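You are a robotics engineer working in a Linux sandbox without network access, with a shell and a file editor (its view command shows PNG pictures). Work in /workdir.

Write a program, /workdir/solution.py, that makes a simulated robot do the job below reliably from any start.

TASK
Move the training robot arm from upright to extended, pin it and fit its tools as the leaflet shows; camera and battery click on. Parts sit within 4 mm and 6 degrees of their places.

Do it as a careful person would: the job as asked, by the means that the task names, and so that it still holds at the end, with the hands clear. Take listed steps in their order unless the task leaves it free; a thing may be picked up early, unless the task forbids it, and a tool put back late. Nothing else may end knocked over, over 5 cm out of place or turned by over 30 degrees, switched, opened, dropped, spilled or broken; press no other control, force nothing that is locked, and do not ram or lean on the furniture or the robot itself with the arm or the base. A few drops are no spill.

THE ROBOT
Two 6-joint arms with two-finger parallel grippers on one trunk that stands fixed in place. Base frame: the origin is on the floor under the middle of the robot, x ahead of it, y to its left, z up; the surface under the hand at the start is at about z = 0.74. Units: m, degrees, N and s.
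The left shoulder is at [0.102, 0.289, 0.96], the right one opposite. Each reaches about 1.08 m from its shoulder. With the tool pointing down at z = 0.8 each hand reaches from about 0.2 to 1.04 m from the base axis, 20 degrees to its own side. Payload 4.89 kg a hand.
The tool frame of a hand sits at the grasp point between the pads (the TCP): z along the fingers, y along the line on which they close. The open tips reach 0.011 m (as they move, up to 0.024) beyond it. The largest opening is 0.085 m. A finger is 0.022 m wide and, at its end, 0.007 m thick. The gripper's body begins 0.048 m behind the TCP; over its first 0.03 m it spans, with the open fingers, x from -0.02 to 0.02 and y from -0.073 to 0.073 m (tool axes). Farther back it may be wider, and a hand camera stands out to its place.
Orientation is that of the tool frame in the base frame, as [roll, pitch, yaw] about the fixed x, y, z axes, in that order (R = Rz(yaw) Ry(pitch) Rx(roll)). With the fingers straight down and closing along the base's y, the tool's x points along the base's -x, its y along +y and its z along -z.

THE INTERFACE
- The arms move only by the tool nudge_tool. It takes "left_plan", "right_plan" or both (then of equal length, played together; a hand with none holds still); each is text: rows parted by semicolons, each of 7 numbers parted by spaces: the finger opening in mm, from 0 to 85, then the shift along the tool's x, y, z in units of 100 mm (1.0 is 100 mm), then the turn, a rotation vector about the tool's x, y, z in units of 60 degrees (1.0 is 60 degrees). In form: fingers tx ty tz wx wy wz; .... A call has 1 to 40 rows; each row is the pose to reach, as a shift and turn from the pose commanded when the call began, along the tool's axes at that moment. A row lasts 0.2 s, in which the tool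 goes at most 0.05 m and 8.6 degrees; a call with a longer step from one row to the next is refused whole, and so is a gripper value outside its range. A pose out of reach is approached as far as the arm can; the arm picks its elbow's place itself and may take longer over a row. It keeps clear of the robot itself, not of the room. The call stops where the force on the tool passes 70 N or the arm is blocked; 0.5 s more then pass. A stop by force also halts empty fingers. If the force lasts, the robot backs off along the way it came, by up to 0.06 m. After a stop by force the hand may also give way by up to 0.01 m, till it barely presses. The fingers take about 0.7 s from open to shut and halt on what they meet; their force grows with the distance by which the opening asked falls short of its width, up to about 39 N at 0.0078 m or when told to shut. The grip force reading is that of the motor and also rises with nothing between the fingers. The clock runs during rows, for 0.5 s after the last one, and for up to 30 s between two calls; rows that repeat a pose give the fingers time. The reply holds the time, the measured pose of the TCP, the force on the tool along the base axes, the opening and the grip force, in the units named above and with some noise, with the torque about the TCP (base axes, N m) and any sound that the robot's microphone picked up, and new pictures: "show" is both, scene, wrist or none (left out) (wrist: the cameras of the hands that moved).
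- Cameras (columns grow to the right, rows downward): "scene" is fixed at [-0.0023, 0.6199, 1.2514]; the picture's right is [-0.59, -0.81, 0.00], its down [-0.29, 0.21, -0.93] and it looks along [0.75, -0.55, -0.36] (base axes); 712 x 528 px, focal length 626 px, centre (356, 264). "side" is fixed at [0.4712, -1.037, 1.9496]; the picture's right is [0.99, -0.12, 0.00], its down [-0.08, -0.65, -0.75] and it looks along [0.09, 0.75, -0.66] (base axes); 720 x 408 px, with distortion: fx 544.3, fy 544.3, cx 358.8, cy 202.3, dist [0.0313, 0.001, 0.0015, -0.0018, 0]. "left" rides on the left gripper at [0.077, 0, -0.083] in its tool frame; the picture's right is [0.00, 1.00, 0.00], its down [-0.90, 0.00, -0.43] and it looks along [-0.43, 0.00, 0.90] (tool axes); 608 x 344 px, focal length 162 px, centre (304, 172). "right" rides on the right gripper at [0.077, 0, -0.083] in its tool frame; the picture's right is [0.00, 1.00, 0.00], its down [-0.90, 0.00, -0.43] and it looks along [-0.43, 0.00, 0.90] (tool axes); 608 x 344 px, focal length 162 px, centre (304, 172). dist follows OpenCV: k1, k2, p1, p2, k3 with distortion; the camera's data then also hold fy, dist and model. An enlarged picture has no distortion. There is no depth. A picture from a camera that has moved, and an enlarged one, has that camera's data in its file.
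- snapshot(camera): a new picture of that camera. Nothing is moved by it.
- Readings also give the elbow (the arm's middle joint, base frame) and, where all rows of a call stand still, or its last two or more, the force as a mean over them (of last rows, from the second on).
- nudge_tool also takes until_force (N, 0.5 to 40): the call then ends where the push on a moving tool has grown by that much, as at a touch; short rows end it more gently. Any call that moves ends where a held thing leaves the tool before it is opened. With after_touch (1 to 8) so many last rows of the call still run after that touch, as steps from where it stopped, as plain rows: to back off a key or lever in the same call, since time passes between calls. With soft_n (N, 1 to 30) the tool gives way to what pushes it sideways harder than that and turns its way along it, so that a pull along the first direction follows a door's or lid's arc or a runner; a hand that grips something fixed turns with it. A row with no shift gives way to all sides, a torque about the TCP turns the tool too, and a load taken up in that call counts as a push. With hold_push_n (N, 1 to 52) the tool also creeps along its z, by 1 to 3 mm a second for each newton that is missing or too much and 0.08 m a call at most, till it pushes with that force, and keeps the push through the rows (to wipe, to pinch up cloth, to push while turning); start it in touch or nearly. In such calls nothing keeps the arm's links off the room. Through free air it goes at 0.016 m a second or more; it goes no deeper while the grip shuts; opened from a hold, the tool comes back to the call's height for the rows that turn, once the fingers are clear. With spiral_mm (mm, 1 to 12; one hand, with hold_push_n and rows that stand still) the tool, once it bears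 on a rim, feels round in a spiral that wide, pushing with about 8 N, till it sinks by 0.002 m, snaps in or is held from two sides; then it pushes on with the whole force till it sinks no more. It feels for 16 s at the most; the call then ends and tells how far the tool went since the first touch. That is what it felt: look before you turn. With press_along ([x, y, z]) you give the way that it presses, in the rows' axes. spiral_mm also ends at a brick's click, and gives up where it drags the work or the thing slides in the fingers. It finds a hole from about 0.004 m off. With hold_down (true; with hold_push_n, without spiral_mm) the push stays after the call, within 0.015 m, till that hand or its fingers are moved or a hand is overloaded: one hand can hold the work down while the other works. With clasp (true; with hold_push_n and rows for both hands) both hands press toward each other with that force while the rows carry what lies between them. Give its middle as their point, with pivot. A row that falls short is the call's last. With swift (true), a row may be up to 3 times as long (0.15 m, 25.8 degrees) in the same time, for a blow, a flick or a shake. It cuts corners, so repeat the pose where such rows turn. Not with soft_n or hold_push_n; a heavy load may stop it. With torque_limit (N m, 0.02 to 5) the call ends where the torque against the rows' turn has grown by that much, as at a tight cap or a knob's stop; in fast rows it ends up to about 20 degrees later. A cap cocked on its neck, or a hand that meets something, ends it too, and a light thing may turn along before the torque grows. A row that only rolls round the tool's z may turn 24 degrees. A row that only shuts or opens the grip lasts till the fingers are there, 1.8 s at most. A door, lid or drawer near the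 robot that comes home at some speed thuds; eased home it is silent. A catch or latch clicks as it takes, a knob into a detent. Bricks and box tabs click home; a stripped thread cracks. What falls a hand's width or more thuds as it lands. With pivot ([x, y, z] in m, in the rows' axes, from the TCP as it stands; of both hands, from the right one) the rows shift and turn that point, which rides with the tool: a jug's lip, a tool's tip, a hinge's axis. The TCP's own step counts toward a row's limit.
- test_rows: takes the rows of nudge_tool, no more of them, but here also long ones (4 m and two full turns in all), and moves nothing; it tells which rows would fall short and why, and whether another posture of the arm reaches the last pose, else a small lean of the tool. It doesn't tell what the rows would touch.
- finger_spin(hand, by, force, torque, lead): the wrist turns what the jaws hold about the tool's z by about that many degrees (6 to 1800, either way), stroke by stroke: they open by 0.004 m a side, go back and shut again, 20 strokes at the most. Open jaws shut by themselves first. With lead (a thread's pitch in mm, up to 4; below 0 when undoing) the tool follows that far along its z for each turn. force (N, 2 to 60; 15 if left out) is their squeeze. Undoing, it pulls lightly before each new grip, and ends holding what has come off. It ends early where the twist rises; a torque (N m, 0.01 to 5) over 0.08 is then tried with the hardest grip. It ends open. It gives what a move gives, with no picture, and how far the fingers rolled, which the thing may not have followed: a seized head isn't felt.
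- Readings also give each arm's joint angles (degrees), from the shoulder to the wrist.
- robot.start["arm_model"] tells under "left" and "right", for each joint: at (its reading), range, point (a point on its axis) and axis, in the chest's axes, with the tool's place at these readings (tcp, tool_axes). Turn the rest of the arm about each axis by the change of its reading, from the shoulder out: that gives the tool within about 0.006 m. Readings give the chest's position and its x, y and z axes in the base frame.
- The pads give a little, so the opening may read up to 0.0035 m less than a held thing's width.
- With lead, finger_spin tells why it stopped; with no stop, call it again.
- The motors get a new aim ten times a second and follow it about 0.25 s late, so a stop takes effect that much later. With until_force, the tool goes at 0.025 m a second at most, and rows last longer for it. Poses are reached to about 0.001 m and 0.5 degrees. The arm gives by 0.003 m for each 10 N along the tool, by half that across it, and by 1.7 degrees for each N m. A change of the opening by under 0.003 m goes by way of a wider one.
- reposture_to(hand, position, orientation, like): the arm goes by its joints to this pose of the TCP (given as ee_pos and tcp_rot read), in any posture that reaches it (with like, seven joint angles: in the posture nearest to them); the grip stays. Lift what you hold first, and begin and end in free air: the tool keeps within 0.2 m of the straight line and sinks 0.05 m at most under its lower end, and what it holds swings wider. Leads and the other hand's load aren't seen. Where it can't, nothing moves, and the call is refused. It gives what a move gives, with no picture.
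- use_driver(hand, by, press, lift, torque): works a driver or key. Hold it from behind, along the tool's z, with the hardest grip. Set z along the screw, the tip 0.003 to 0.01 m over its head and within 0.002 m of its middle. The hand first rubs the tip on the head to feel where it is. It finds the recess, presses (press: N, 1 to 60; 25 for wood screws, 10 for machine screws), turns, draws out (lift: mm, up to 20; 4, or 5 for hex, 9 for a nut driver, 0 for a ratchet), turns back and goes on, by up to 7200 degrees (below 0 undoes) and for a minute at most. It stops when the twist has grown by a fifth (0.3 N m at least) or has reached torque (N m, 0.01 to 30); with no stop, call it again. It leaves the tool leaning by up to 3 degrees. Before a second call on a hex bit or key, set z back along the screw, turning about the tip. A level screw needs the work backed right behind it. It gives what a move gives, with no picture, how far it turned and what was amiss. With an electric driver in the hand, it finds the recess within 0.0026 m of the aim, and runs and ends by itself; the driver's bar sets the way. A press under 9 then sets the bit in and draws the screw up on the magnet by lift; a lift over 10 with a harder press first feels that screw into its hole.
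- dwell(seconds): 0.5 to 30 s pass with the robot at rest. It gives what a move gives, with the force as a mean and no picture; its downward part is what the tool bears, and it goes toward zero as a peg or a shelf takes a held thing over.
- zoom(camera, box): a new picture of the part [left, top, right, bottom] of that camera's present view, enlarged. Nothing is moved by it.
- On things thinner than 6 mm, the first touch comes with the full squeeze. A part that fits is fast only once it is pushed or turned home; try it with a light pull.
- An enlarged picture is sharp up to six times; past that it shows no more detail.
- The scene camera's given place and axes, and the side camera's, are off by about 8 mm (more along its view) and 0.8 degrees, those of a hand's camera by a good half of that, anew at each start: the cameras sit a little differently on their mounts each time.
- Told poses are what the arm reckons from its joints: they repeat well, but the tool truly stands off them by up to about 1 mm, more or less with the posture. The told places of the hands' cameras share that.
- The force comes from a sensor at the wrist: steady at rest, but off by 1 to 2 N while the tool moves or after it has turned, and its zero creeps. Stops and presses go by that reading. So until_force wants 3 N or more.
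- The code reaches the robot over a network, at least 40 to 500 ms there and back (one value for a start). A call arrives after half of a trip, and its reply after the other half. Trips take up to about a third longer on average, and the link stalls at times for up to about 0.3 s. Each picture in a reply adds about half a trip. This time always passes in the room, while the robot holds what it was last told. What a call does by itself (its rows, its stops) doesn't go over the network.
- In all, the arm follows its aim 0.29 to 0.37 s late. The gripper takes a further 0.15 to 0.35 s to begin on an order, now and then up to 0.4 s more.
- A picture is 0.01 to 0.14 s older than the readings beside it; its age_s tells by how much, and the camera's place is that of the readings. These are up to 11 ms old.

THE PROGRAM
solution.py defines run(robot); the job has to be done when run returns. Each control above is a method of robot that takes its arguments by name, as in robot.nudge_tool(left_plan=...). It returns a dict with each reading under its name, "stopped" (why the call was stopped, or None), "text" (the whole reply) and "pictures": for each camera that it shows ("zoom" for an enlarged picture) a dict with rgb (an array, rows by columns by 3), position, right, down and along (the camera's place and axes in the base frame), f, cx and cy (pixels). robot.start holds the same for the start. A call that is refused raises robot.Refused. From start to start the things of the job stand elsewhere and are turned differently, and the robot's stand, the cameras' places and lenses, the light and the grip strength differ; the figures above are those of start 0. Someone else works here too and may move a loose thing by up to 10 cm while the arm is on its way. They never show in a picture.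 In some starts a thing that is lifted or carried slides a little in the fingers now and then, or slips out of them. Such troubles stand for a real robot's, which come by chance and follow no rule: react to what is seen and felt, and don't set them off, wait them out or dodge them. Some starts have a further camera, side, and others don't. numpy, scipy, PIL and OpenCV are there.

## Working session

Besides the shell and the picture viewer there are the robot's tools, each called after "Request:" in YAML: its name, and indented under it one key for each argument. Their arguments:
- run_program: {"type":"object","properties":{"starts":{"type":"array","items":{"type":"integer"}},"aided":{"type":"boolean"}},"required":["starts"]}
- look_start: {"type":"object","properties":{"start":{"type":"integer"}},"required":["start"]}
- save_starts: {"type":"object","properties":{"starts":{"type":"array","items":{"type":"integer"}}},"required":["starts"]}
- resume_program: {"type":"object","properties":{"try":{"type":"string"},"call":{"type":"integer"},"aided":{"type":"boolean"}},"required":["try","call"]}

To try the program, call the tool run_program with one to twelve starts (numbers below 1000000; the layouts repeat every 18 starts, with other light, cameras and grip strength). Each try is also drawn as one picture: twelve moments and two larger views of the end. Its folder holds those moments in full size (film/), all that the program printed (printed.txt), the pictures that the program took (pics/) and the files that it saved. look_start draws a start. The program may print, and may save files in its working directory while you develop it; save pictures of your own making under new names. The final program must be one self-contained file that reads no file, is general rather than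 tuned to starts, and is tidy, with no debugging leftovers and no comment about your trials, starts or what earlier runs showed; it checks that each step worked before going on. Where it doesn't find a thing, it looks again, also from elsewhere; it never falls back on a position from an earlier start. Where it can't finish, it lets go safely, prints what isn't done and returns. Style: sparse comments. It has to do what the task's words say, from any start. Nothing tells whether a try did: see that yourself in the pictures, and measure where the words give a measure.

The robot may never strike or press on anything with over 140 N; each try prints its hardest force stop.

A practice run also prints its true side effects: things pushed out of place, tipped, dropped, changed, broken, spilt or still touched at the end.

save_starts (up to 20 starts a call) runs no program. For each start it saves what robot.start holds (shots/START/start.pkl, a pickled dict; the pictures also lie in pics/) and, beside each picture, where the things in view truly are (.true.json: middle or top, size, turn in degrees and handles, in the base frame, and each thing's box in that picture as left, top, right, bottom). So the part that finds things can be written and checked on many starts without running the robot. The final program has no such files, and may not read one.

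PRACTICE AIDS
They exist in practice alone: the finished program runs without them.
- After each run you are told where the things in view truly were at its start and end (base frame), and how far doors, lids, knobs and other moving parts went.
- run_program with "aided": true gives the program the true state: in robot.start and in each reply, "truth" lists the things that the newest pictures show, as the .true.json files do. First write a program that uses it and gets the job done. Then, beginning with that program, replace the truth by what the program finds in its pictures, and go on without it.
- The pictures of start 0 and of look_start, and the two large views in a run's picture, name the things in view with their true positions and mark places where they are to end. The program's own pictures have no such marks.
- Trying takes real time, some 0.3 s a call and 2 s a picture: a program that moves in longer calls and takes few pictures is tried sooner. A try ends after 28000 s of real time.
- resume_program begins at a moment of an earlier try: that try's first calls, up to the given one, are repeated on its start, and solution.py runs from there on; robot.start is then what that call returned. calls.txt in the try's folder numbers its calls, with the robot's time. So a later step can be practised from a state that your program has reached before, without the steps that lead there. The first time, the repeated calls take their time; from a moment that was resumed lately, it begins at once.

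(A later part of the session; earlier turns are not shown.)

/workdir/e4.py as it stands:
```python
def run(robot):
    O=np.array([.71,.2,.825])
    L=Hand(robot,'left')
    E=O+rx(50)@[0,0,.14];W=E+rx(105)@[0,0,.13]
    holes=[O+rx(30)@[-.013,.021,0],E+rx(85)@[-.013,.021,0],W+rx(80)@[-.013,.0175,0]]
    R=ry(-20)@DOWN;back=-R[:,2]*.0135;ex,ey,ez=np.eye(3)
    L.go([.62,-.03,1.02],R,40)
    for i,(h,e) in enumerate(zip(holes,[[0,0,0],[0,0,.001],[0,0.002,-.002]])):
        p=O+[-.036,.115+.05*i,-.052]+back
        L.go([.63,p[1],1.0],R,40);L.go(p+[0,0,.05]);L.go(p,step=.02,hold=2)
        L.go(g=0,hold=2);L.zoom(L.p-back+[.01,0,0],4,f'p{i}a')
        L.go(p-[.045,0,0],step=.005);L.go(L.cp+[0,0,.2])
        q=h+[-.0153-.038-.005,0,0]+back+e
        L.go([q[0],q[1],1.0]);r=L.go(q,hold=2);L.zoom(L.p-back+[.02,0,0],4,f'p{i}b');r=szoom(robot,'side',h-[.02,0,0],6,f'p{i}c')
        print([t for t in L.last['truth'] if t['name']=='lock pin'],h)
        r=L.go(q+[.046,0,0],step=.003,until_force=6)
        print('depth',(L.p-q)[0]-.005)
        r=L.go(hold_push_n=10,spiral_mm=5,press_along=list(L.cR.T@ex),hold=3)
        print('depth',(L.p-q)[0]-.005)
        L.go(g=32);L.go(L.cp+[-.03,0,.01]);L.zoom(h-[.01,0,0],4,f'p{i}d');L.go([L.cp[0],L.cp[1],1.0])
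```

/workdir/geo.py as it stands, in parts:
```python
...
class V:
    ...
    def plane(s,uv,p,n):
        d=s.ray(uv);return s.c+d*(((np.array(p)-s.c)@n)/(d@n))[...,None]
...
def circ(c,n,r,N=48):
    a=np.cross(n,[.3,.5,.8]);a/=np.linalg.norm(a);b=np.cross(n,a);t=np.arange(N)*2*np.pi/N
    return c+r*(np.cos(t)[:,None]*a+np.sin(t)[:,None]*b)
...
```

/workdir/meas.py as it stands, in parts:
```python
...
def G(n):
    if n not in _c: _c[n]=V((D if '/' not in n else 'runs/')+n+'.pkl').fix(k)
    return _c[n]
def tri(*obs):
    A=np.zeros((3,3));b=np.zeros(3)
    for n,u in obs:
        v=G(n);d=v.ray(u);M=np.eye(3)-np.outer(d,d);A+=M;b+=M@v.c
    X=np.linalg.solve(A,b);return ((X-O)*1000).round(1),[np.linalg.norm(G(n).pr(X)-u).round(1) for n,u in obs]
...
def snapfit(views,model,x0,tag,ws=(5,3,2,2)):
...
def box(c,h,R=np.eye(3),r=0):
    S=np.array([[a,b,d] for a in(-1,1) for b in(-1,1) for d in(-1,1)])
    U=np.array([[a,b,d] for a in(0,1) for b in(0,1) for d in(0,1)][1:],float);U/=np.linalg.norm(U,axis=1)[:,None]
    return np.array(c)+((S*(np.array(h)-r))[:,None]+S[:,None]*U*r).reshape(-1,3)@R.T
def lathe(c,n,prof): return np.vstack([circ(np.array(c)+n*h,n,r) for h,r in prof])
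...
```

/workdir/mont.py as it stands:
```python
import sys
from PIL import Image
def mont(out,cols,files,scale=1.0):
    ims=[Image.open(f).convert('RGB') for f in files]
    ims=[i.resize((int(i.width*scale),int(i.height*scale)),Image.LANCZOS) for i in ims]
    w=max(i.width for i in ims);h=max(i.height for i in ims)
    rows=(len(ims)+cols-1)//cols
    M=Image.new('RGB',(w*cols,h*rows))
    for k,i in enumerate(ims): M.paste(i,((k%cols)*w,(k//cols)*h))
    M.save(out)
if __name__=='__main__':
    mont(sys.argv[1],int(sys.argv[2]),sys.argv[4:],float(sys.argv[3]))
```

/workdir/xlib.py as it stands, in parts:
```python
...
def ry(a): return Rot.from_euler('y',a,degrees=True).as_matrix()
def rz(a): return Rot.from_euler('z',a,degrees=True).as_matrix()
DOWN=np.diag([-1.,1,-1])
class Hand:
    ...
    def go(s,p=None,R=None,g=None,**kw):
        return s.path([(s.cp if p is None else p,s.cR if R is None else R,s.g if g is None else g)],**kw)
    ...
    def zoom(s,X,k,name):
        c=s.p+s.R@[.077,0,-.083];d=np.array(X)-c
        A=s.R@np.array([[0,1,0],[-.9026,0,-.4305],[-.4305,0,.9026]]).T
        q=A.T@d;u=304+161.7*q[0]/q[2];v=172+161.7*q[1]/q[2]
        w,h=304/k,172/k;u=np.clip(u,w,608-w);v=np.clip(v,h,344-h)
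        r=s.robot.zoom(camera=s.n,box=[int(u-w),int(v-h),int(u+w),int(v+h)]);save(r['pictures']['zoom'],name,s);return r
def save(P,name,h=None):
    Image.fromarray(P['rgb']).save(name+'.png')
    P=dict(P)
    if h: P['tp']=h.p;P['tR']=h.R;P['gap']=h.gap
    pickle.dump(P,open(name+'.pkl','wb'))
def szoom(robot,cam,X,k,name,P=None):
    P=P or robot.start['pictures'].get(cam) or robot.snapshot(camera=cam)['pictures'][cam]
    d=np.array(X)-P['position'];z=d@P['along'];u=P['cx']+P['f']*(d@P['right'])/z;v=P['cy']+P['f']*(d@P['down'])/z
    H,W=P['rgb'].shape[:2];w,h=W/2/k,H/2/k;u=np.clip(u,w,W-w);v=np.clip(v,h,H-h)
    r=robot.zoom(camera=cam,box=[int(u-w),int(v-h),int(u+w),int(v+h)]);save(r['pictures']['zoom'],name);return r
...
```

Request:
resume_program:
  try: "004_start0"
  call: 50
  aided: true

```text
start 0: the program ran to its end; ended at 208 s after 55 calls; force stops 0; side effects: none; picture: runs/007_start0/film.png
truly, at the start (base frame, m): lock pin middle [0.697, 0.415, 0.774], turned -90.0 degrees; lock pin middle [0.697, 0.365, 0.774], turned -90.0 degrees; lock pin middle [0.697, 0.315, 0.774], turned -90.0 degrees; model nutrunner middle [0.602, -0.105, 0.816], turned -94.0 degrees; round battery middle [0.617, -0.036, 0.755], turned -22.0 degrees; vision camera middle [0.577, 0.131, 0.754], turned 169.0 degrees; wrist ring middle [0.71, 0.208, 1.095], turned to -0.0 degrees (shut 0.0, open 75.0); forearm middle [0.738, 0.201, 1.024], turned to -0.0 degrees (shut 0.0, open 55.0); upper arm middle [0.71, 0.2, 0.895], turned to -0.0 degrees (shut 0.0, open 50.0)
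truly, at the end (base frame, m): lock pin middle [0.705, -0.03, 0.898], turned -90.0 degrees; lock pin middle [0.705, 0.094, 0.936], turned -90.0 degrees; lock pin middle [0.705, 0.218, 0.835], turned -90.0 degrees; model nutrunner middle [0.602, -0.105, 0.816], turned -94.0 degrees; round battery middle [0.617, -0.036, 0.755], turned -22.0 degrees; vision camera middle [0.577, 0.131, 0.754], turned 169.0 degrees; wrist ring middle [0.71, -0.041, 0.881], turned to 75.0 degrees (shut 0.0, open 75.0); forearm middle [0.738, 0.035, 0.901], turned to 55.0 degrees (shut 0.0, open 55.0); upper arm middle [0.71, 0.146, 0.87], turned to 50.0 degrees (shut 0.0, open 50.0)
truly, parts that move: wrist ring turns from 0 (shut) to 75 (open) degrees: -0 at the start, -0 to 75 on the way, 75 at the end; forearm turns from 0 (shut) to 55 (open) degrees: -0 at the start, -0 to 55 on the way, 55 at the end; upper arm turns from 0 (shut) to 50 (open) degrees: -0 at the start, -0 to 50 on the way, 50 at the end
9] err [-0.8 -0.7  1.9] [-0.07  0.1  -0.19] F [ 0.   0.6 -0.2] T [-0.06 -0.01 -0.03] gap 0.0399 0.0 
left t 174.0 p [0.6679 0.4149 0.8374] err [-1.5 -0.1  1.7] [-0.27  0.3  -0.19] F [-0.4  0.4 -0.3] T [-0.06 -0.09 -0.02] gap 0.0399 0.2 
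left t 175.8 p [0.6684 0.4153 0.7875] err [-1.   0.3  1.8] [-0.27  0.1  -0.19] F [-0.1  0.4  0. ] T [-0.05 -0.01 -0.02] gap 0.0399 0.0 
left t 177.9 p [0.6683 0.4152 0.7875] err [-1.1  0.2  1.8] [-0.27  0.2  -0.19] F [-0.4  0.   0.4] T [-0.01 -0.04  0.  ] gap 0.018 38.7 
left t 181.1 p [0.6233 0.4153 0.7872] err [-1.1  0.3  1.5] [-0.27  0.1  -0.19] F [-0.2 -0.1 -0.3] T [ 0.02 -0.04  0.01] gap 0.018 39.3 
left t 182.9 p [0.6233 0.4145 0.9875] err [-1.1 -0.5  1.8] [-0.17  0.2  -0.19] F [ 0.  -0.2 -0.4] T [0.02 0.   0.  ] gap 0.018 39.0 
left t 186.6 p [ 0.6352 -0.0278  1.    ] err [ 1.1 -0.   0. ] [-0.27  0.1  -0.19] F [ 0.   0.2 -0.5] T [-0.03  0.   -0.01] gap 0.018 39.0 
left t 188.5 p [ 0.6346 -0.0278  0.9097] err [ 0.5 -0.   0.4] [-0.27  0.1  -0.19] F [-0.2  0.3 -0.5] T [-0.03 -0.04 -0.01] gap 0.018 39.0 
[{'name': 'lock pin', 'centre': [0.664, -0.028, 0.896], 'size': [0.018, 0.018, 0.06], 'yaw': -90.0, 'tilt': 91, 'foot_top_z': [0.886, 0.906]}, {'name': 'lock pin', 'centre': [0.705, 0.098, 0.939], 'size': [0.018, 0.018, 0.06], 'yaw': -90.0, 'tilt': 91, 'foot_top_z': [0.929, 0.949]}, {'name': 'lock pin', 'centre': [0.705, 0.218, 0.835], 'size': [0.018, 0.018, 0.06], 'yaw': -90.0, 'tilt': 92, 'foot_top_z': [0.823, 0.846]}] [ 0.697  -0.0298  0.8986]
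left t 190.9 p [ 0.6381 -0.0275  0.9084] err [-42.    0.3  -0.9] [-0.27  0.2  -0.19] F [-1.5  0.  -0.7] T [-0.01  0.01 -0.01] gap 0.018 38.5 stopped in row 4 (left hand): the force on the tool changed by as much as was asked; the c
depth -0.000982728065103462
left t 202.4 p [ 0.6764 -0.0295  0.9127] err [38.3 -2.   4.3] [0.03 1.3  0.38] F [-1.  -0.4  0.4] T [-0.03 -0.02 -0.01] gap 0.018 38.8 stopped in row 4 (left hand): it sank and bears again, or is held from two sides; the comm
   NOTE ['the left tool went since the first touch: [0.0382, -0.002, 0.0033]']
depth 0.03731727193489654
left t 204.0 p [ 0.6764 -0.0295  0.9126] err [ 0.   0.  -0.1] [-0.1  0.   0. ] F [-0.1 -0.2  0.2] T [0.01 0.   0.01] gap 0.0325 0.0 
left t 206.0 p [ 0.6459 -0.0306  0.922 ] err [-0.5 -1.1 -0.7] [-0.1  0.   0. ] F [ 0.  -0.2  0.3] T [0.01 0.01 0.  ] gap 0.0325 0.0 
left t 207.6 p [ 0.6461 -0.0304  0.9991] err [-0.3 -0.9 -0.9] [-0.  -0.1 -0. ] F [-0.1 -0.3  0. ] T [ 0.03 -0.02  0.01] gap 0.0325 0.0
```

```bash
cd /workdir; R=runs/007_start0; grep -v "^\[{" $R/printed.txt | sed -e 's/ T \[.*gap/ gap/' | grep -B1 -A2 'stopped' | cut -c1-200 | head -22;  python mont.py pics/a.png 4 .6 $R/p[012][abcd].png
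```

```text
left t 99.0 p [0.6342 0.2192 0.8492] err [0.1 1.  1. ] [-0.2 -0.1 -0. ] F [-0.1 -0.2 -0.7] gap 0.018 39.3 
left t 104.2 p [0.6772 0.2184 0.8488] err [-2.9  0.2  0.6] [-0.2  0.2  0. ] F [-1.7 -0.9 -1.5] gap 0.018 39.3 stopped in row 16 (left hand): the force on the tool changed by as much as was asked; the 
depth 0.038117271934896564
left t 121.6 p [0.6775 0.2193 0.8495] err [0.3 0.9 0.7] [1.83 1.11 0.65] F [ -5.6 -11.1 -10.3] gap 0.0177 38.9 
--
left t 142.9 p [0.6349 0.0941 0.949 ] err [ 0.8 -0.5 -0.6] [-0.13  0.2  -0.09] F [ 0.4 -0.2  0.5] gap 0.0177 38.8 
left t 148.0 p [0.6769 0.0943 0.9481] err [-3.2 -0.3 -1.5] [-0.23  0.8  -0.09] F [-1.3  0.5 -0.9] gap 0.0177 38.8 stopped in row 16 (left hand): the force on the tool changed by as much as was asked; 
depth 0.037817271934896486
left t 165.4 p [0.6768 0.0987 0.9516] err [-0.1  4.4  3.5] [ 1.17 -0.4   0.47] F [ -9.2 -11.7   0.9] gap 0.018 38.9 
--
left t 188.5 p [ 0.6346 -0.0278  0.9097] err [ 0.5 -0.   0.4] [-0.27  0.1  -0.19] F [-0.2  0.3 -0.5] gap 0.018 39.0 
left t 190.9 p [ 0.6381 -0.0275  0.9084] err [-42.    0.3  -0.9] [-0.27  0.2  -0.19] F [-1.5  0.  -0.7] gap 0.018 38.5 stopped in row 4 (left hand): the force on the tool changed by as much as was ask
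depth -0.000982728065103462
left t 202.4 p [ 0.6764 -0.0295  0.9127] err [38.3 -2.   4.3] [0.03 1.3  0.38] F [-1.  -0.4  0.4] gap 0.018 38.8 stopped in row 4 (left hand): it sank and bears again, or is held from two sides; the c
   NOTE ['the left tool went since the first touch: [0.0382, -0.002, 0.0033]']
depth 0.03731727193489654
```

View /workdir/pics/a.png

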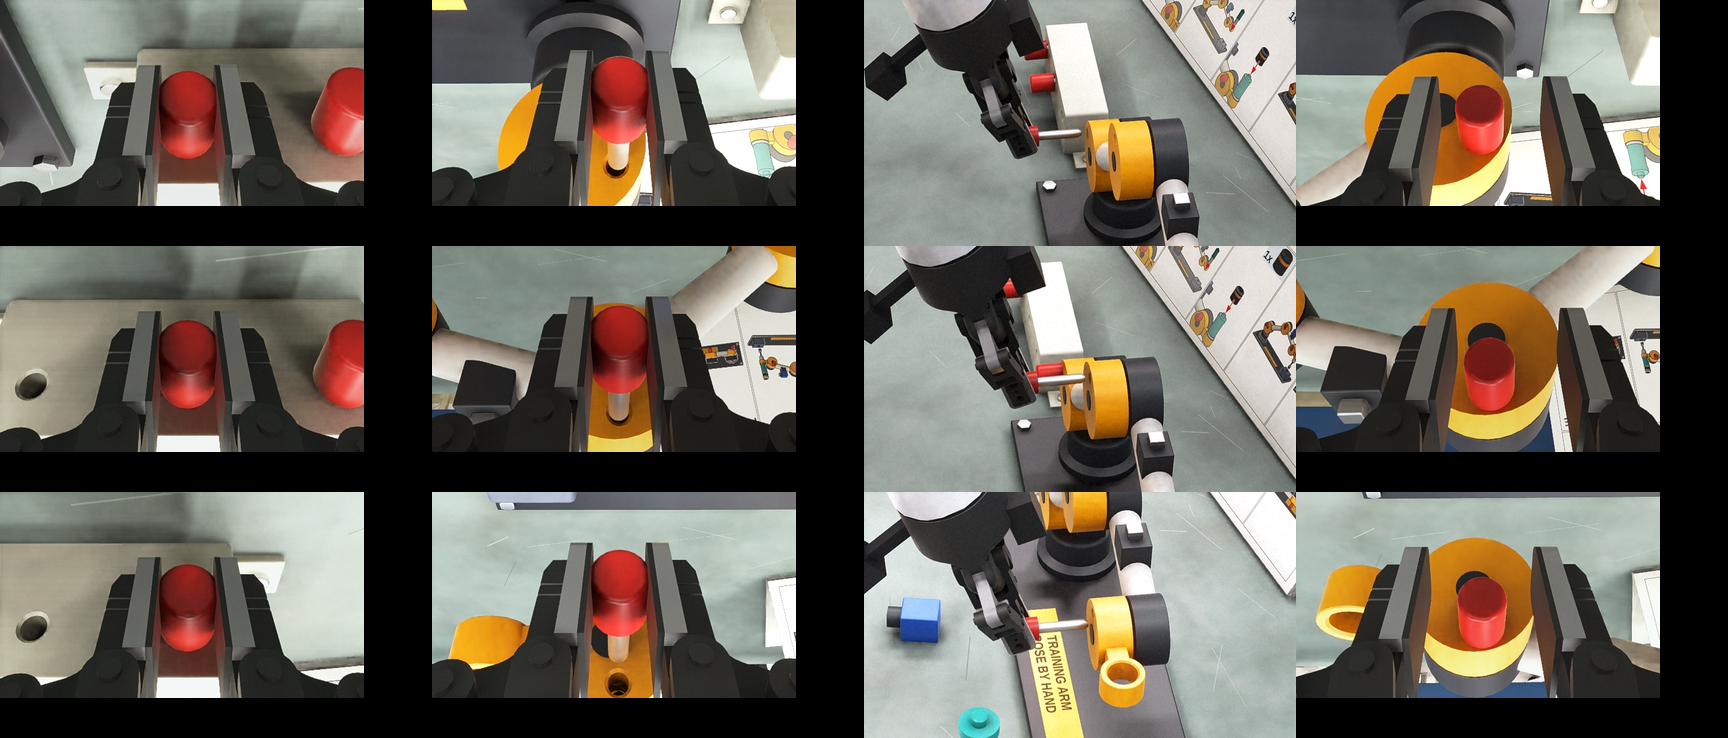

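```bash
cd /workdir; tail -2 runs/007_start0/calls.txt
cat > e5.py <<'E'
def tr(r,n): print('    ',[(t['centre'],t['yaw'],t['tilt'],t['foot_top_z']) for t in r['truth'] if n in t['name']])
def run(robot):
    O=np.array([.71,.2,.825]);ex,ey,ez=np.eye(3)
    L=Hand(robot,'left')
    C=O+[-.1275,-.0702,-.085];R=rz(168.6-180)@DOWN
    L.go([*C[:2],1.0],R,50);L.go(C+[0,0,.08]);L.go(C+[0,0,.029],step=.02,hold=2);L.go(g=0,hold=2);L.zoom(C+[0,0,.014],3,'c0')
    L.go([*C[:2],1.02]);S=O+[.028,-.171,.097];R=rz(90)@DOWN
    L.go([*S[:2],1.02],R);r=L.go(S+[0,0,.029+.014],hold=2);L.zoom(S+[0,0,.02],3,'c1');szoom(robot,'scene',S,5,'c2');tr(L.last,'camera')
    r=L.go(S+[0,0,.025],step=.003,until_force=5);tr(r,'camera')
    for i in range(10):
        r=L.go(L.cp-[0,0,.001],hold=2);tr(r,'camera')
        if L.F[2]>24: break
    L.go(g=45);L.go(L.cp+[0,0,.06]);L.zoom(S+[0,0,.01],4,'c3');tr(L.last,'camera')
    N=O+[-.108,-.3048,-.085];R=DOWN
    L.go([*N[:2],1.02],R,60);L.go(N+[0,0,.14],hold=2);L.go(g=0,hold=2);L.zoom(N+[0,0,.09],2,'n0')
    L.go(N+[0,0,.33]);G=O+[0,-.2848,.0653]
    L.go([*G[:2],L.cp[2]]);L.go(G+[0,0,.14-.035],step=.01,hold=2);L.zoom(G+[0,0,.04],2,'n1');szoom(robot,'scene',G,4,'n2');tr(L.last,'nutr')
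    r=L.go(G+[0,0,.14-.094],step=.004,until_force=5);tr(r,'nutr')
    L.go(g=50);L.go(L.cp+[0,0,.07]);L.zoom(G+[0,0,.03],3,'n3');tr(L.last,'nutr')
    B=O+[-.093,-.2356,-.085]
    L.go([*B[:2],1.02],R,50);L.go(B+[0,0,.08]);L.go(B+[0,0,.03],step=.02,hold=2,until_force=5);L.go(g=0,hold=2);L.zoom(B+[0,0,.014],3,'b0')
    L.go([*B[:2],1.02]);S=G+[0,0,.054]
    L.go([*S[:2],1.02],R);r=L.go(S+[0,0,.03+.014],hold=2);L.zoom(S+[0,0,.02],3,'b1');szoom(robot,'scene',S,5,'b2');tr(L.last,'batt')
    r=L.go(S+[0,0,.025],step=.003,until_force=5);tr(r,'batt')
    for i in range(10):
        r=L.go(L.cp-[0,0,.001],hold=2);tr(r,'batt')
        if L.F[2]>24: break
    L.go(g=45);L.go(L.cp+[0,0,.06]);L.zoom(S+[0,0,.01],4,'b3');tr(L.last,'batt')
E
cat xlib.py e5.py > solution.py
```

```text
104 206.2 s zoom
105 207.6 s nudge_tool
```

Request:
resume_program:
  try: "007_start0"
  call: 105
  aided: true

```text
start 0: the program ran to its end; ended at 301 s after 64 calls; force stops 0; side effects: none; picture: runs/008_start0/film.png
truly, at the start (base frame, m): lock pin middle [0.697, 0.415, 0.774], turned -90.0 degrees; lock pin middle [0.697, 0.365, 0.774], turned -90.0 degrees; lock pin middle [0.697, 0.315, 0.774], turned -90.0 degrees; model nutrunner middle [0.602, -0.105, 0.816], turned -94.0 degrees; round battery middle [0.617, -0.036, 0.755], turned -22.0 degrees; vision camera middle [0.577, 0.131, 0.754], turned 169.0 degrees; wrist ring middle [0.71, 0.208, 1.095], turned to -0.0 degrees (shut 0.0, open 75.0); forearm middle [0.738, 0.201, 1.024], turned to -0.0 degrees (shut 0.0, open 55.0); upper arm middle [0.71, 0.2, 0.895], turned to -0.0 degrees (shut 0.0, open 50.0)
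truly, at the end (base frame, m): lock pin middle [0.705, -0.03, 0.898], turned -90.0 degrees; lock pin middle [0.705, 0.094, 0.936], turned -90.0 degrees; lock pin middle [0.705, 0.218, 0.835], turned -90.0 degrees; model nutrunner middle [0.71, -0.085, 0.877], turned -94.0 degrees; round battery middle [0.71, -0.085, 0.961], turned -22.0 degrees; vision camera middle [0.738, 0.023, 0.937], turned -90.0 degrees; wrist ring middle [0.71, -0.041, 0.881], turned to 75.0 degrees (shut 0.0, open 75.0); forearm middle [0.738, 0.035, 0.901], turned to 55.0 degrees (shut 0.0, open 55.0); upper arm middle [0.71, 0.146, 0.87], turned to 50.0 degrees (shut 0.0, open 50.0)
truly, parts that move: wrist ring turns from 0 (shut) to 75 (open) degrees: -0 at the start, -0 to 75 on the way, 75 at the end; forearm turns from 0 (shut) to 55 (open) degrees: -0 at the start, -0 to 55 on the way, 55 at the end; upper arm turns from 0 (shut) to 50 (open) degrees: -0 at the start, -0 to 50 on the way, 50 at the end
282.2 p [ 0.7101 -0.0847  0.9808] err [ 0.1  0.1 11.5] [ 0. -0. -0.] F [ 0.2  0.2 -2. ] T [-0.02  0.04  0.01] gap 0.0299 39.0 stopped in row 6 (left hand): the force on the tool changed by as much as was asked; the c
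     [([0.71, -0.085, 0.966], -22.0, 0, [0.951, 0.982])]
left t 283.7 p [ 0.7098 -0.0846  0.9799] err [-0.3  0.1  0.1] [0. 0. 0.] F [ 0.1 -0.1 -1.9] T [0.01 0.03 0.01] gap 0.0299 39.2 
     [([0.71, -0.085, 0.966], -22.0, 0, [0.95, 0.981])]
left t 285.1 p [ 0.7098 -0.0846  0.9796] err [-0.3  0.1  0.8] [0. 0. 0.] F [-0.2  0.2 -0.2] T [0.01 0.01 0.01] gap 0.0299 38.7 
     [([0.71, -0.085, 0.965], -22.0, 0, [0.95, 0.981])]
left t 286.6 p [ 0.7098 -0.0846  0.9796] err [-0.3  0.1  1.8] [ 0.1 -0.   0. ] F [-0.3  0.4  2.8] T [-0.03 -0.01 -0.01] gap 0.0299 39.1 
     [([0.71, -0.085, 0.965], -22.0, 0, [0.95, 0.981])]
left t 288.0 p [ 0.7097 -0.0846  0.9796] err [-0.4  0.1  2.8] [ 0.1 -0.1  0. ] F [-0.5  0.2  4.4] T [ 0.01 -0.01  0.01] gap 0.0299 38.9 
     [([0.71, -0.085, 0.965], -22.0, 0, [0.95, 0.981])]
left t 289.4 p [ 0.7097 -0.0846  0.9796] err [-0.4  0.1  3.8] [ 0.1 -0.1  0. ] F [-0.3  0.4  6.3] T [0.01 0.05 0.01] gap 0.0299 38.5 
     [([0.71, -0.085, 0.965], -22.0, 0, [0.95, 0.981])]
left t 290.8 p [ 0.7097 -0.0846  0.9794] err [-0.4  0.1  4.6] [ 0.1 -0.1  0. ] F [-0.5  0.3  7.7] T [0.03 0.05 0.  ] gap 0.0299 39.4 
     [([0.71, -0.085, 0.965], -22.0, 0, [0.95, 0.981])]
left t 292.2 p [ 0.7101 -0.0846  0.9792] err [0.  0.1 5.4] [ 0.1 -0.1  0. ] F [-0.5  0.4  9.1] T [0.03 0.04 0.  ] gap 0.0299 38.7 
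     [([0.71, -0.085, 0.965], -22.0, 0, [0.949, 0.98])]
left t 293.7 p [ 0.71   -0.0847  0.9764] err [-0.1  0.   3.6] [ 0.1 -0.1  0. ] F [ 0.1 -0.1  6.7] T [0.01 0.   0.  ] gap 0.0299 38.5 
   NOTE ['heard: snap']
     [([0.71, -0.085, 0.962], -22.0, 0, [0.946, 0.977])]
left t 295.3 p [ 0.7101 -0.0846  0.9753] err [0.  0.1 3.5] [ 0.1 -0.1  0. ] F [ 0.4 -0.3  7. ] T [0.02 0.03 0.01] gap 0.0299 39.2 
     [([0.71, -0.085, 0.961], -22.0, 0, [0.945, 0.976])]
left t 296.8 p [ 0.7101 -0.0846  0.9753] err [0.  0.1 4.5] [ 0.1 -0.1  0. ] F [0.1 0.  8.4] T [0.02 0.02 0.01] gap 0.0299 38.4 
     [([0.71, -0.085, 0.961], -22.0, 0, [0.945, 0.976])]
left t 299.1 p [ 0.7101 -0.0846  0.9753] err [0.  0.1 4.5] [0. 0. 0.] F [ 0.1 -0.1  0.1] T [0.03 0.02 0.02] gap 0.0449 0.0 
left t 300.3 p [ 0.7102 -0.0846  1.0308] err [ 0.1  0.  -4.5] [ 0.1 -0.   0. ] F [ 0.3  0.4 -0.4] T [-0.06  0.05 -0.02] gap 0.0449 0.0 
     [([0.71, -0.085, 0.961], -22.0, 0, [0.945, 0.976])]
```

```bash
cd /workdir; R=runs/008_start0; sed -e 's/ T \[.*gap/ gap/' -e 's/\] \[[^F]*F/] F/' -e 's/left t //' $R/printed.txt | cut -c1-130 | sed -n '7,46p';  python mont.py pics/a.png 4 .6 $R/c[0-3].png $R/n[0-3].png $R/b[0-3].png
```

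```text
222.4 p [0.7383 0.0285 0.9653] err [ 0.3 -0.5  0.3] F [ 1.6 -2.5 -3.6] gap 0.026 39.0 
     [([0.739, 0.022, 0.95], -90.0, 0, [0.936, 0.964])]
225.7 p [0.7377 0.0291 0.9524] err [-0.3  0.1  5.4] F [ 0.2 -0.3  0.3] gap 0.026 38.7 stopped in row 7 (left hand): the force on t
   NOTE ['heard: snap']
     [([0.738, 0.023, 0.937], -90.0, 0, [0.923, 0.951])]
227.2 p [0.7377 0.0291 0.9524] err [0. 0. 1.] F [0.6 0.  2.4] gap 0.026 38.7 
     [([0.738, 0.023, 0.937], -90.0, 0, [0.923, 0.951])]
228.6 p [0.7376 0.029  0.9524] err [-0.1 -0.1  2. ] F [-0.1  0.8  4.5] gap 0.026 38.9 
     [([0.738, 0.023, 0.937], -90.0, 0, [0.923, 0.951])]
230.0 p [0.7377 0.0291 0.9523] err [0.  0.  2.9] F [-1.8 -0.8  6.2] gap 0.026 38.9 
     [([0.738, 0.023, 0.937], -90.0, 0, [0.923, 0.951])]
231.4 p [0.7376 0.0291 0.9523] err [-0.1  0.   3.9] F [-0.6  1.1  7.9] gap 0.026 37.9 
     [([0.738, 0.023, 0.937], -90.0, 0, [0.923, 0.951])]
232.9 p [0.7376 0.0291 0.9523] err [-0.1  0.   4.9] F [-2.5 -0.7  9.6] gap 0.026 38.6 
     [([0.738, 0.023, 0.937], -90.0, 0, [0.923, 0.951])]
234.3 p [0.7376 0.0291 0.9523] err [-0.1  0.   5.9] F [-1.5  1.1 11.9] gap 0.026 38.5 
     [([0.738, 0.023, 0.937], -90.0, 0, [0.923, 0.951])]
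235.7 p [0.7376 0.0291 0.9523] err [-0.1  0.   6.9] F [-2.3 -0.7 13.2] gap 0.026 38.5 
     [([0.738, 0.023, 0.937], -90.0, 0, [0.923, 0.951])]
237.1 p [0.7376 0.029  0.9523] err [-0.1 -0.1  7.9] F [-1.9  1.3 15.3] gap 0.026 38.6 
     [([0.738, 0.023, 0.937], -90.0, 0, [0.923, 0.951])]
238.6 p [0.7376 0.0291 0.9523] err [-0.1  0.   8.9] F [-3.6 -0.1 16.8] gap 0.026 38.4 
     [([0.738, 0.023, 0.937], -90.0, 0, [0.923, 0.951])]
240.0 p [0.7376 0.029  0.9522] err [-0.1 -0.1  9.8] F [-3.9 -0.1 19.1] gap 0.026 39.0 
     [([0.738, 0.023, 0.937], -90.0, 0, [0.923, 0.951])]
242.2 p [0.7376 0.029  0.9522] err [-0.1 -0.1  9.8] F [ 0.1  0.3 -0.4] gap 0.0452 0.1 
243.5 p [0.7382 0.0291 1.0023] err [ 0.6  0.1 -9.9] F [ 0.1 -0.1  0.1] gap 0.0452 0.1 
     [([0.738, 0.023, 0.937], -90.0, 0, [0.923, 0.951])]
247.1 p [ 0.6025 -0.1049  1.0202] err [ 0.5 -0.1  0.2] F [-2.   2.6  3.5] gap 0.0604 0.0 
249.1 p [ 0.6018 -0.1044  0.8802] err [-0.2  0.4  0.2] F [-1.6  2.5  3.3] gap 0.0604 0.1 
251.2 p [ 0.6018 -0.1044  0.8804] err [-0.2  0.4  0.4] F [-1.5  2.8  3.5] gap 0.0299 38.8 
253.3 p [ 0.6025 -0.1048  1.0696] err [ 0.5  0.  -0.4] F [-1.8  2.5  1.7] gap 0.0299 39.2 
254.8 p [ 0.7101 -0.0847  1.0697] err [ 0.1  0.1 -0.3] F [-2.1  2.2  1.4] gap 0.0299 39.1 
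257.6 p [ 0.7103 -0.0844  0.9952] err [ 0.3  0.4 -0.1] F [-1.9  2.4  1.9] gap 0.0299 38.3 
     [([0.71, -0.084, 0.931], -94.0, 0, [0.855, 1.007])]
262.6 p [ 0.7103 -0.0847  0.9417] err [0.3 0.1 5.4] F [ 0.2 -0.1  0.1] gap 0.0299 38.9 stopped in row 15 (left hand): the force on
     [([0.71, -0.085, 0.877], -94.0, 0, [0.801, 0.953])]
264.0 p [ 0.7103 -0.0847  0.9418] err [0.  0.  0.1] F [-0.2 -0.4 -0.3] gap 0.05 0.1 
265.2 p [ 0.71   -0.0842  1.0114] err [-0.3  0.5 -0.3] F [-0.2  0.1 -0.2] gap 0.05 0.1 
     [([0.71, -0.085, 0.877], -94.0, 0, [0.801, 0.953])]
```

View /workdir/pics/a.png

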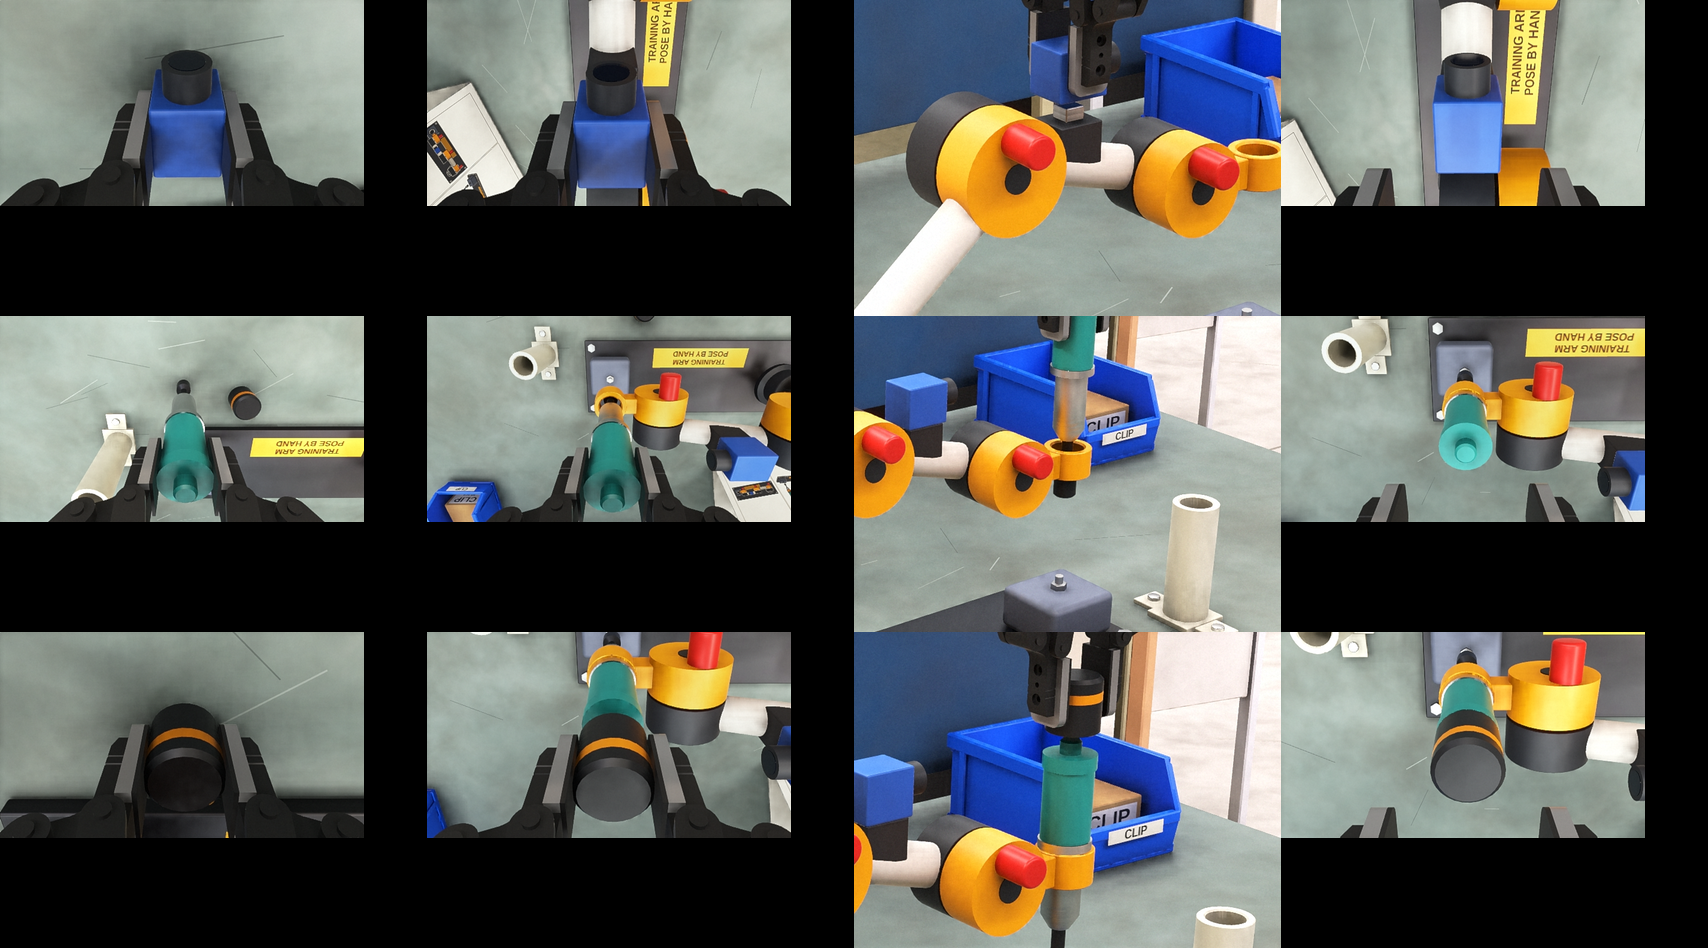

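```bash
cd /workdir
cat > top.py <<'E'
import pickle,json,glob,numpy as np,cv2
from xlib import *
def station(s):
    for f in glob.glob(f'shots/{s}/pics/*.true.json'):
        for t in json.load(open(f))['things']:
            if t['name']=='upper arm': return np.array(t['pivot']),np.degrees(np.arctan2(t['axis'][1],t['axis'][0]))
def rect(P,O,yaw,z=-.085,res=.004):
    x,y=np.meshgrid(np.arange(.55,-.4,-res),np.arange(.75,-.85,-res),indexing='ij')
    X=np.stack([x,y,0*x+z],-1)@rz(yaw).T+O-P['position'];d=X@P['along']
    return cv2.remap(P['rgb'],(P['cx']-.5+P['f']*(X@P['right'])/d).astype('f4'),(P['cy']-.5+P['f']*(X@P['down'])/d).astype('f4'),1)
if __name__=='__main__':
    ims=[]
    for s in range(18):
        st=pickle.load(open(f'shots/{s}/start.pkl','rb'));O,yaw=station(s)
        I=rect(st['pictures']['side'],O,yaw)
        for p in[(0,0),(-.032,-.389),(-.26,0),(.45,0)]: cv2.circle(I,(int((.75-p[1])/.004),int((.55-p[0])/.004)),2,(255,0,255),-1)
        ims.append(I)
    Image.fromarray(np.vstack([np.hstack(ims[i:i+3]) for i in range(0,18,3)])).save('pics/a.png')
E
python top.py; python mont.py pics/b.png 3 .8 shots/{3,4,5,9,12,16}/pics/000_right.png shots/{7,12,15}/pics/000_left.png
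```

```text
(no output)
```

View /workdir/pics/a.png

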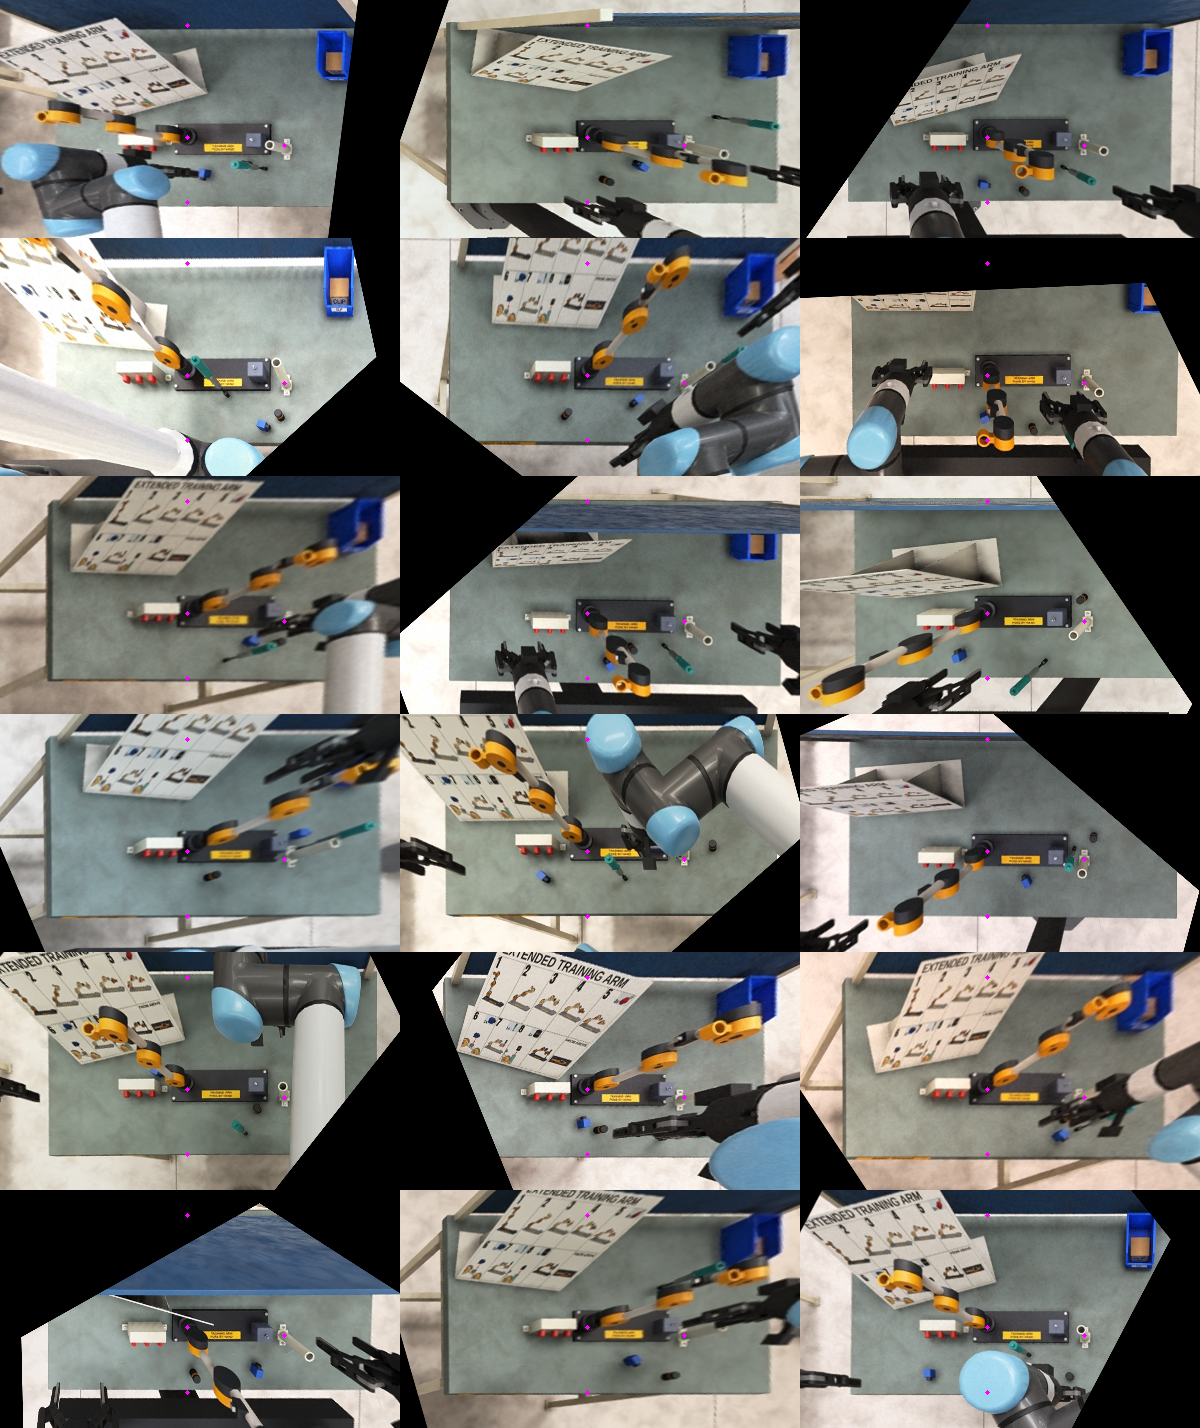

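View /workdir/pics/b.png

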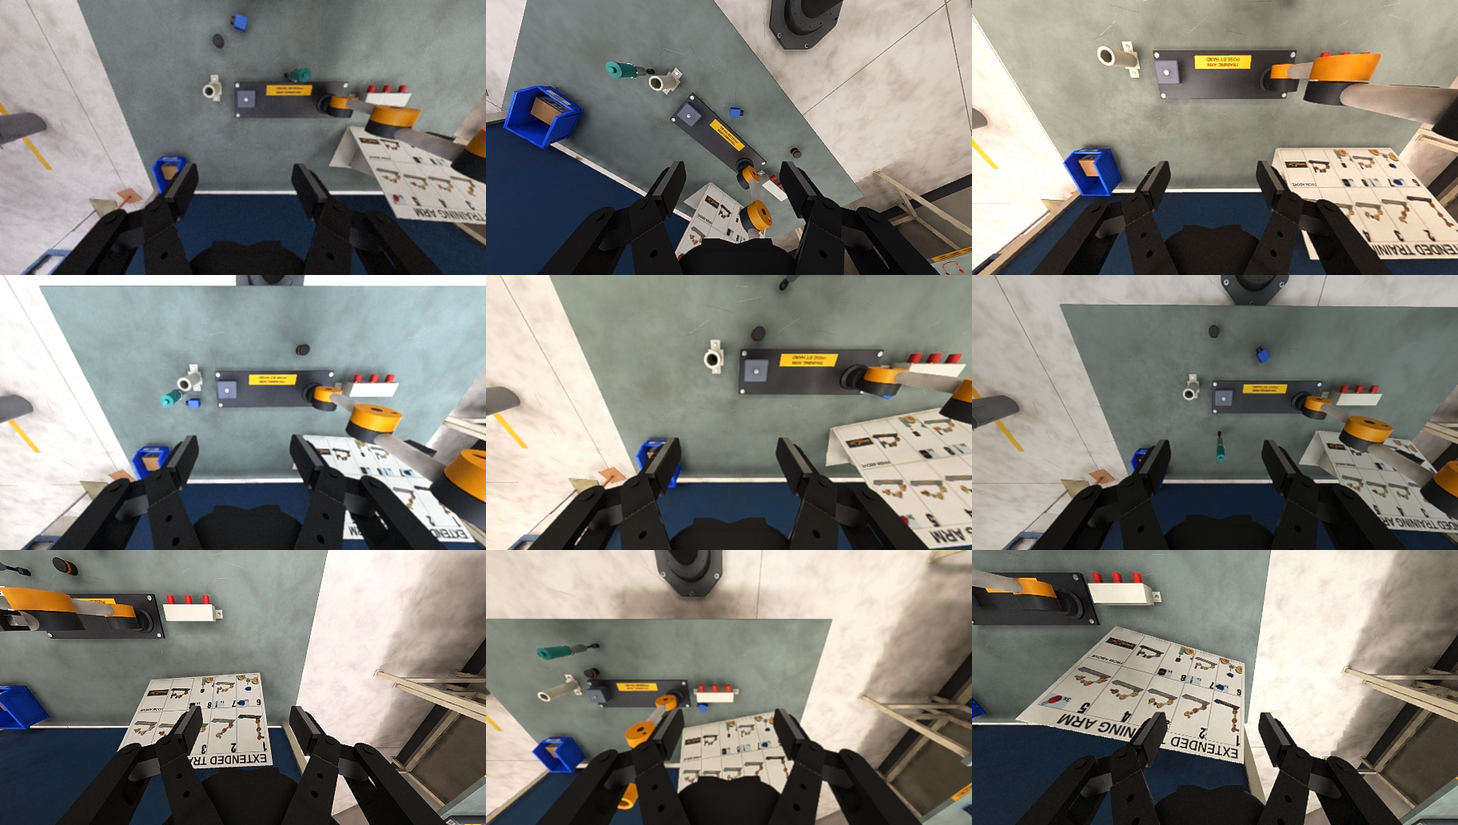

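```bash
cd /workdir
cat > m3.py <<'E'
from meas import *
import pickle
snapfit(['v7N','v8N','v8T','v6G'],lambda x:[lathe(x[:3],ez,[(0,x[3]),(-90,x[3])]),circ(x[:3],ez,x[4])],[-31.5,-388.7,10.2,16,12.5],'tube',(4,3,2,2))
snapfit(['v7N','v8N','v8B','v0S','v0A','v1A','v2A','v3A','v10A','003_start0/a2'],lambda x:[box(x[:3],[x[3],x[4],.01])],[-23,-138,-75,15.5,76],'label',(4,3,2,2))
snapfit(['v7N','v8N','v6G','v0S','v0A','v1A','v2A','v3A','v0W','003_start0/a2'],lambda x:[box([x[0],x[1],-80],[x[2],x[3],5])],[14,-132,62,189],'plate',(6,4,3,2,2))
snapfit(['v7N','v8T','v6G','v3G','v0W'],lambda x:[box([x[0],x[1],x[2]-20],[x[3],x[4],20],r=4)],[0,-285,-47,30,30],'block',(10,6,4,3,2,2))
snapfit(['v0E','v1E','v2E','v3E','v4E'],lambda x:[lathe(e+[0,x[2],x[3]],ex,[(x[0],x[4]),(x[1],x[4])])],[-12.6,13.4,0,.4,31],'disc',(3,2,2))
snapfit(['v0G','v3G','v6G','v2G'],lambda x:[box(w+[.4,-31,.3],[x[0],7,x[1]])],[9,8],'neck',(4,3,2,2))
snapfit(['v13S','v11S','v10S','v14S','v0S'],lambda x:[circ(np.array([-12.6,x[0]*np.cos(np.radians(x[1])),.36+x[0]*np.sin(np.radians(x[1]))])+d*ex,ex,r) for d,r in[(0,5.4),(1.5,4.05)]],[21,30],'hS',(2,2,2))
v=G('003_start0/a1');print('leaflet bottom',(v.plane([[282,100],[440,68]],O-.085*ez,ez)-O)*1000)
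print('leaflet top',tri(('003_start0/a1',(442,186)),('003_start0/a2',(459,241))))
for s in range(18):
    st=pickle.load(open(f'shots/{s}/start.pkl','rb'));print([(k,p.get('dist'),p.get('model')) for k,p in st['pictures'].items() if 'dist' in p],end='')
E
python m3.py; python mont.py pics/a.png 2 .7 shots/{5,15}/pics/000_side.png
```

```text
tube [ -29.45 -389.84   10.25   17.1    11.75] med px 0.25
label [ -24.75 -139.98  -74.09   15.18   75.11] med px 0.25
plate [  10.89 -132.77   61.3   187.4 ] med px 0.34
block [   0.58 -284.8   -42.91   27.93   29.71] med px 0.36
disc [-12.51  13.66   0.02   0.47  30.96] med px 0.36
neck [8.1  8.38] med px 0.49
hS [20.91 29.94] med px 0.5
leaflet bottom [[197.8563 -66.3025 -85.    ]
 [ 93.1453 340.2448 -85.    ]]
leaflet top (array([234.2, 382.2, 180.8]), [np.float64(0.2), np.float64(0.3)])
[('side', array([ 0.0313,  0.001 ,  0.0015, -0.0018,  0.    ]), 'radial')][('side', array([ 0.0313,  0.001 ,  0.0015, -0.0018,  0.    ]), 'radial')][('side', array([ 0.0313,  0.001 ,  0.0015, -0.0018,  0.    ]), 'radial')][('side', array([ 0.0313,  0.001 ,  0.0015, -0.0018,  0.    ]), 'radial')][('side', array([ 0.0313,  0.001 ,  0.0015, -0.0018,  0.    ]), 'radial')][('side', array([ 0.0313,  0.001 ,  0.0015, -0.0018,  0.    ]), 'radial')][('side', array([ 0.0313,  0.001 ,  0.0015, -0.0018,  0.    ]), 'radial')][('side', array([ 0.0313,  0.001 ,  0.0015, -0.0018,  0.    ]), 'radial')][('side', array([ 0.0313,  0.001 ,  0.0015, -0.0018,  0.    ]), 'radial')][('side', array([ 0.0313,  0.001 ,  0.0015, -0.0018,  0.    ]), 'radial')][('side', array([ 0.0313,  0.001 ,  0.0015, -0.0018,  0.    ]), 'radial')][('side', array([ 0.0313,  0.001 ,  0.0015, -0.0018,  0.    ]), 'radial')][('side', array([ 0.0313,  0.001 ,  0.0015, -0.0018,  0.    ]), 'radial')][('side',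 array([ 0.0313,  0.001 ,  0.0015, -0.0018,  0.    ]), 'radial')][('side', array([ 0.0313,  0.001 ,  0.0015, -0.0018,  0.    ]), 'radial')][('side', array([ 0.0313,  0.001 ,  0.0015, -0.0018,  0.    ]), 'radial')][('side', array([ 0.0313,  0.001 ,  0.0015, -0.0018,  0.    ]), 'radial')][('side', array([ 0.0313,  0.001 ,  0.0015, -0.0018,  0.    ]), 'radial')]
```

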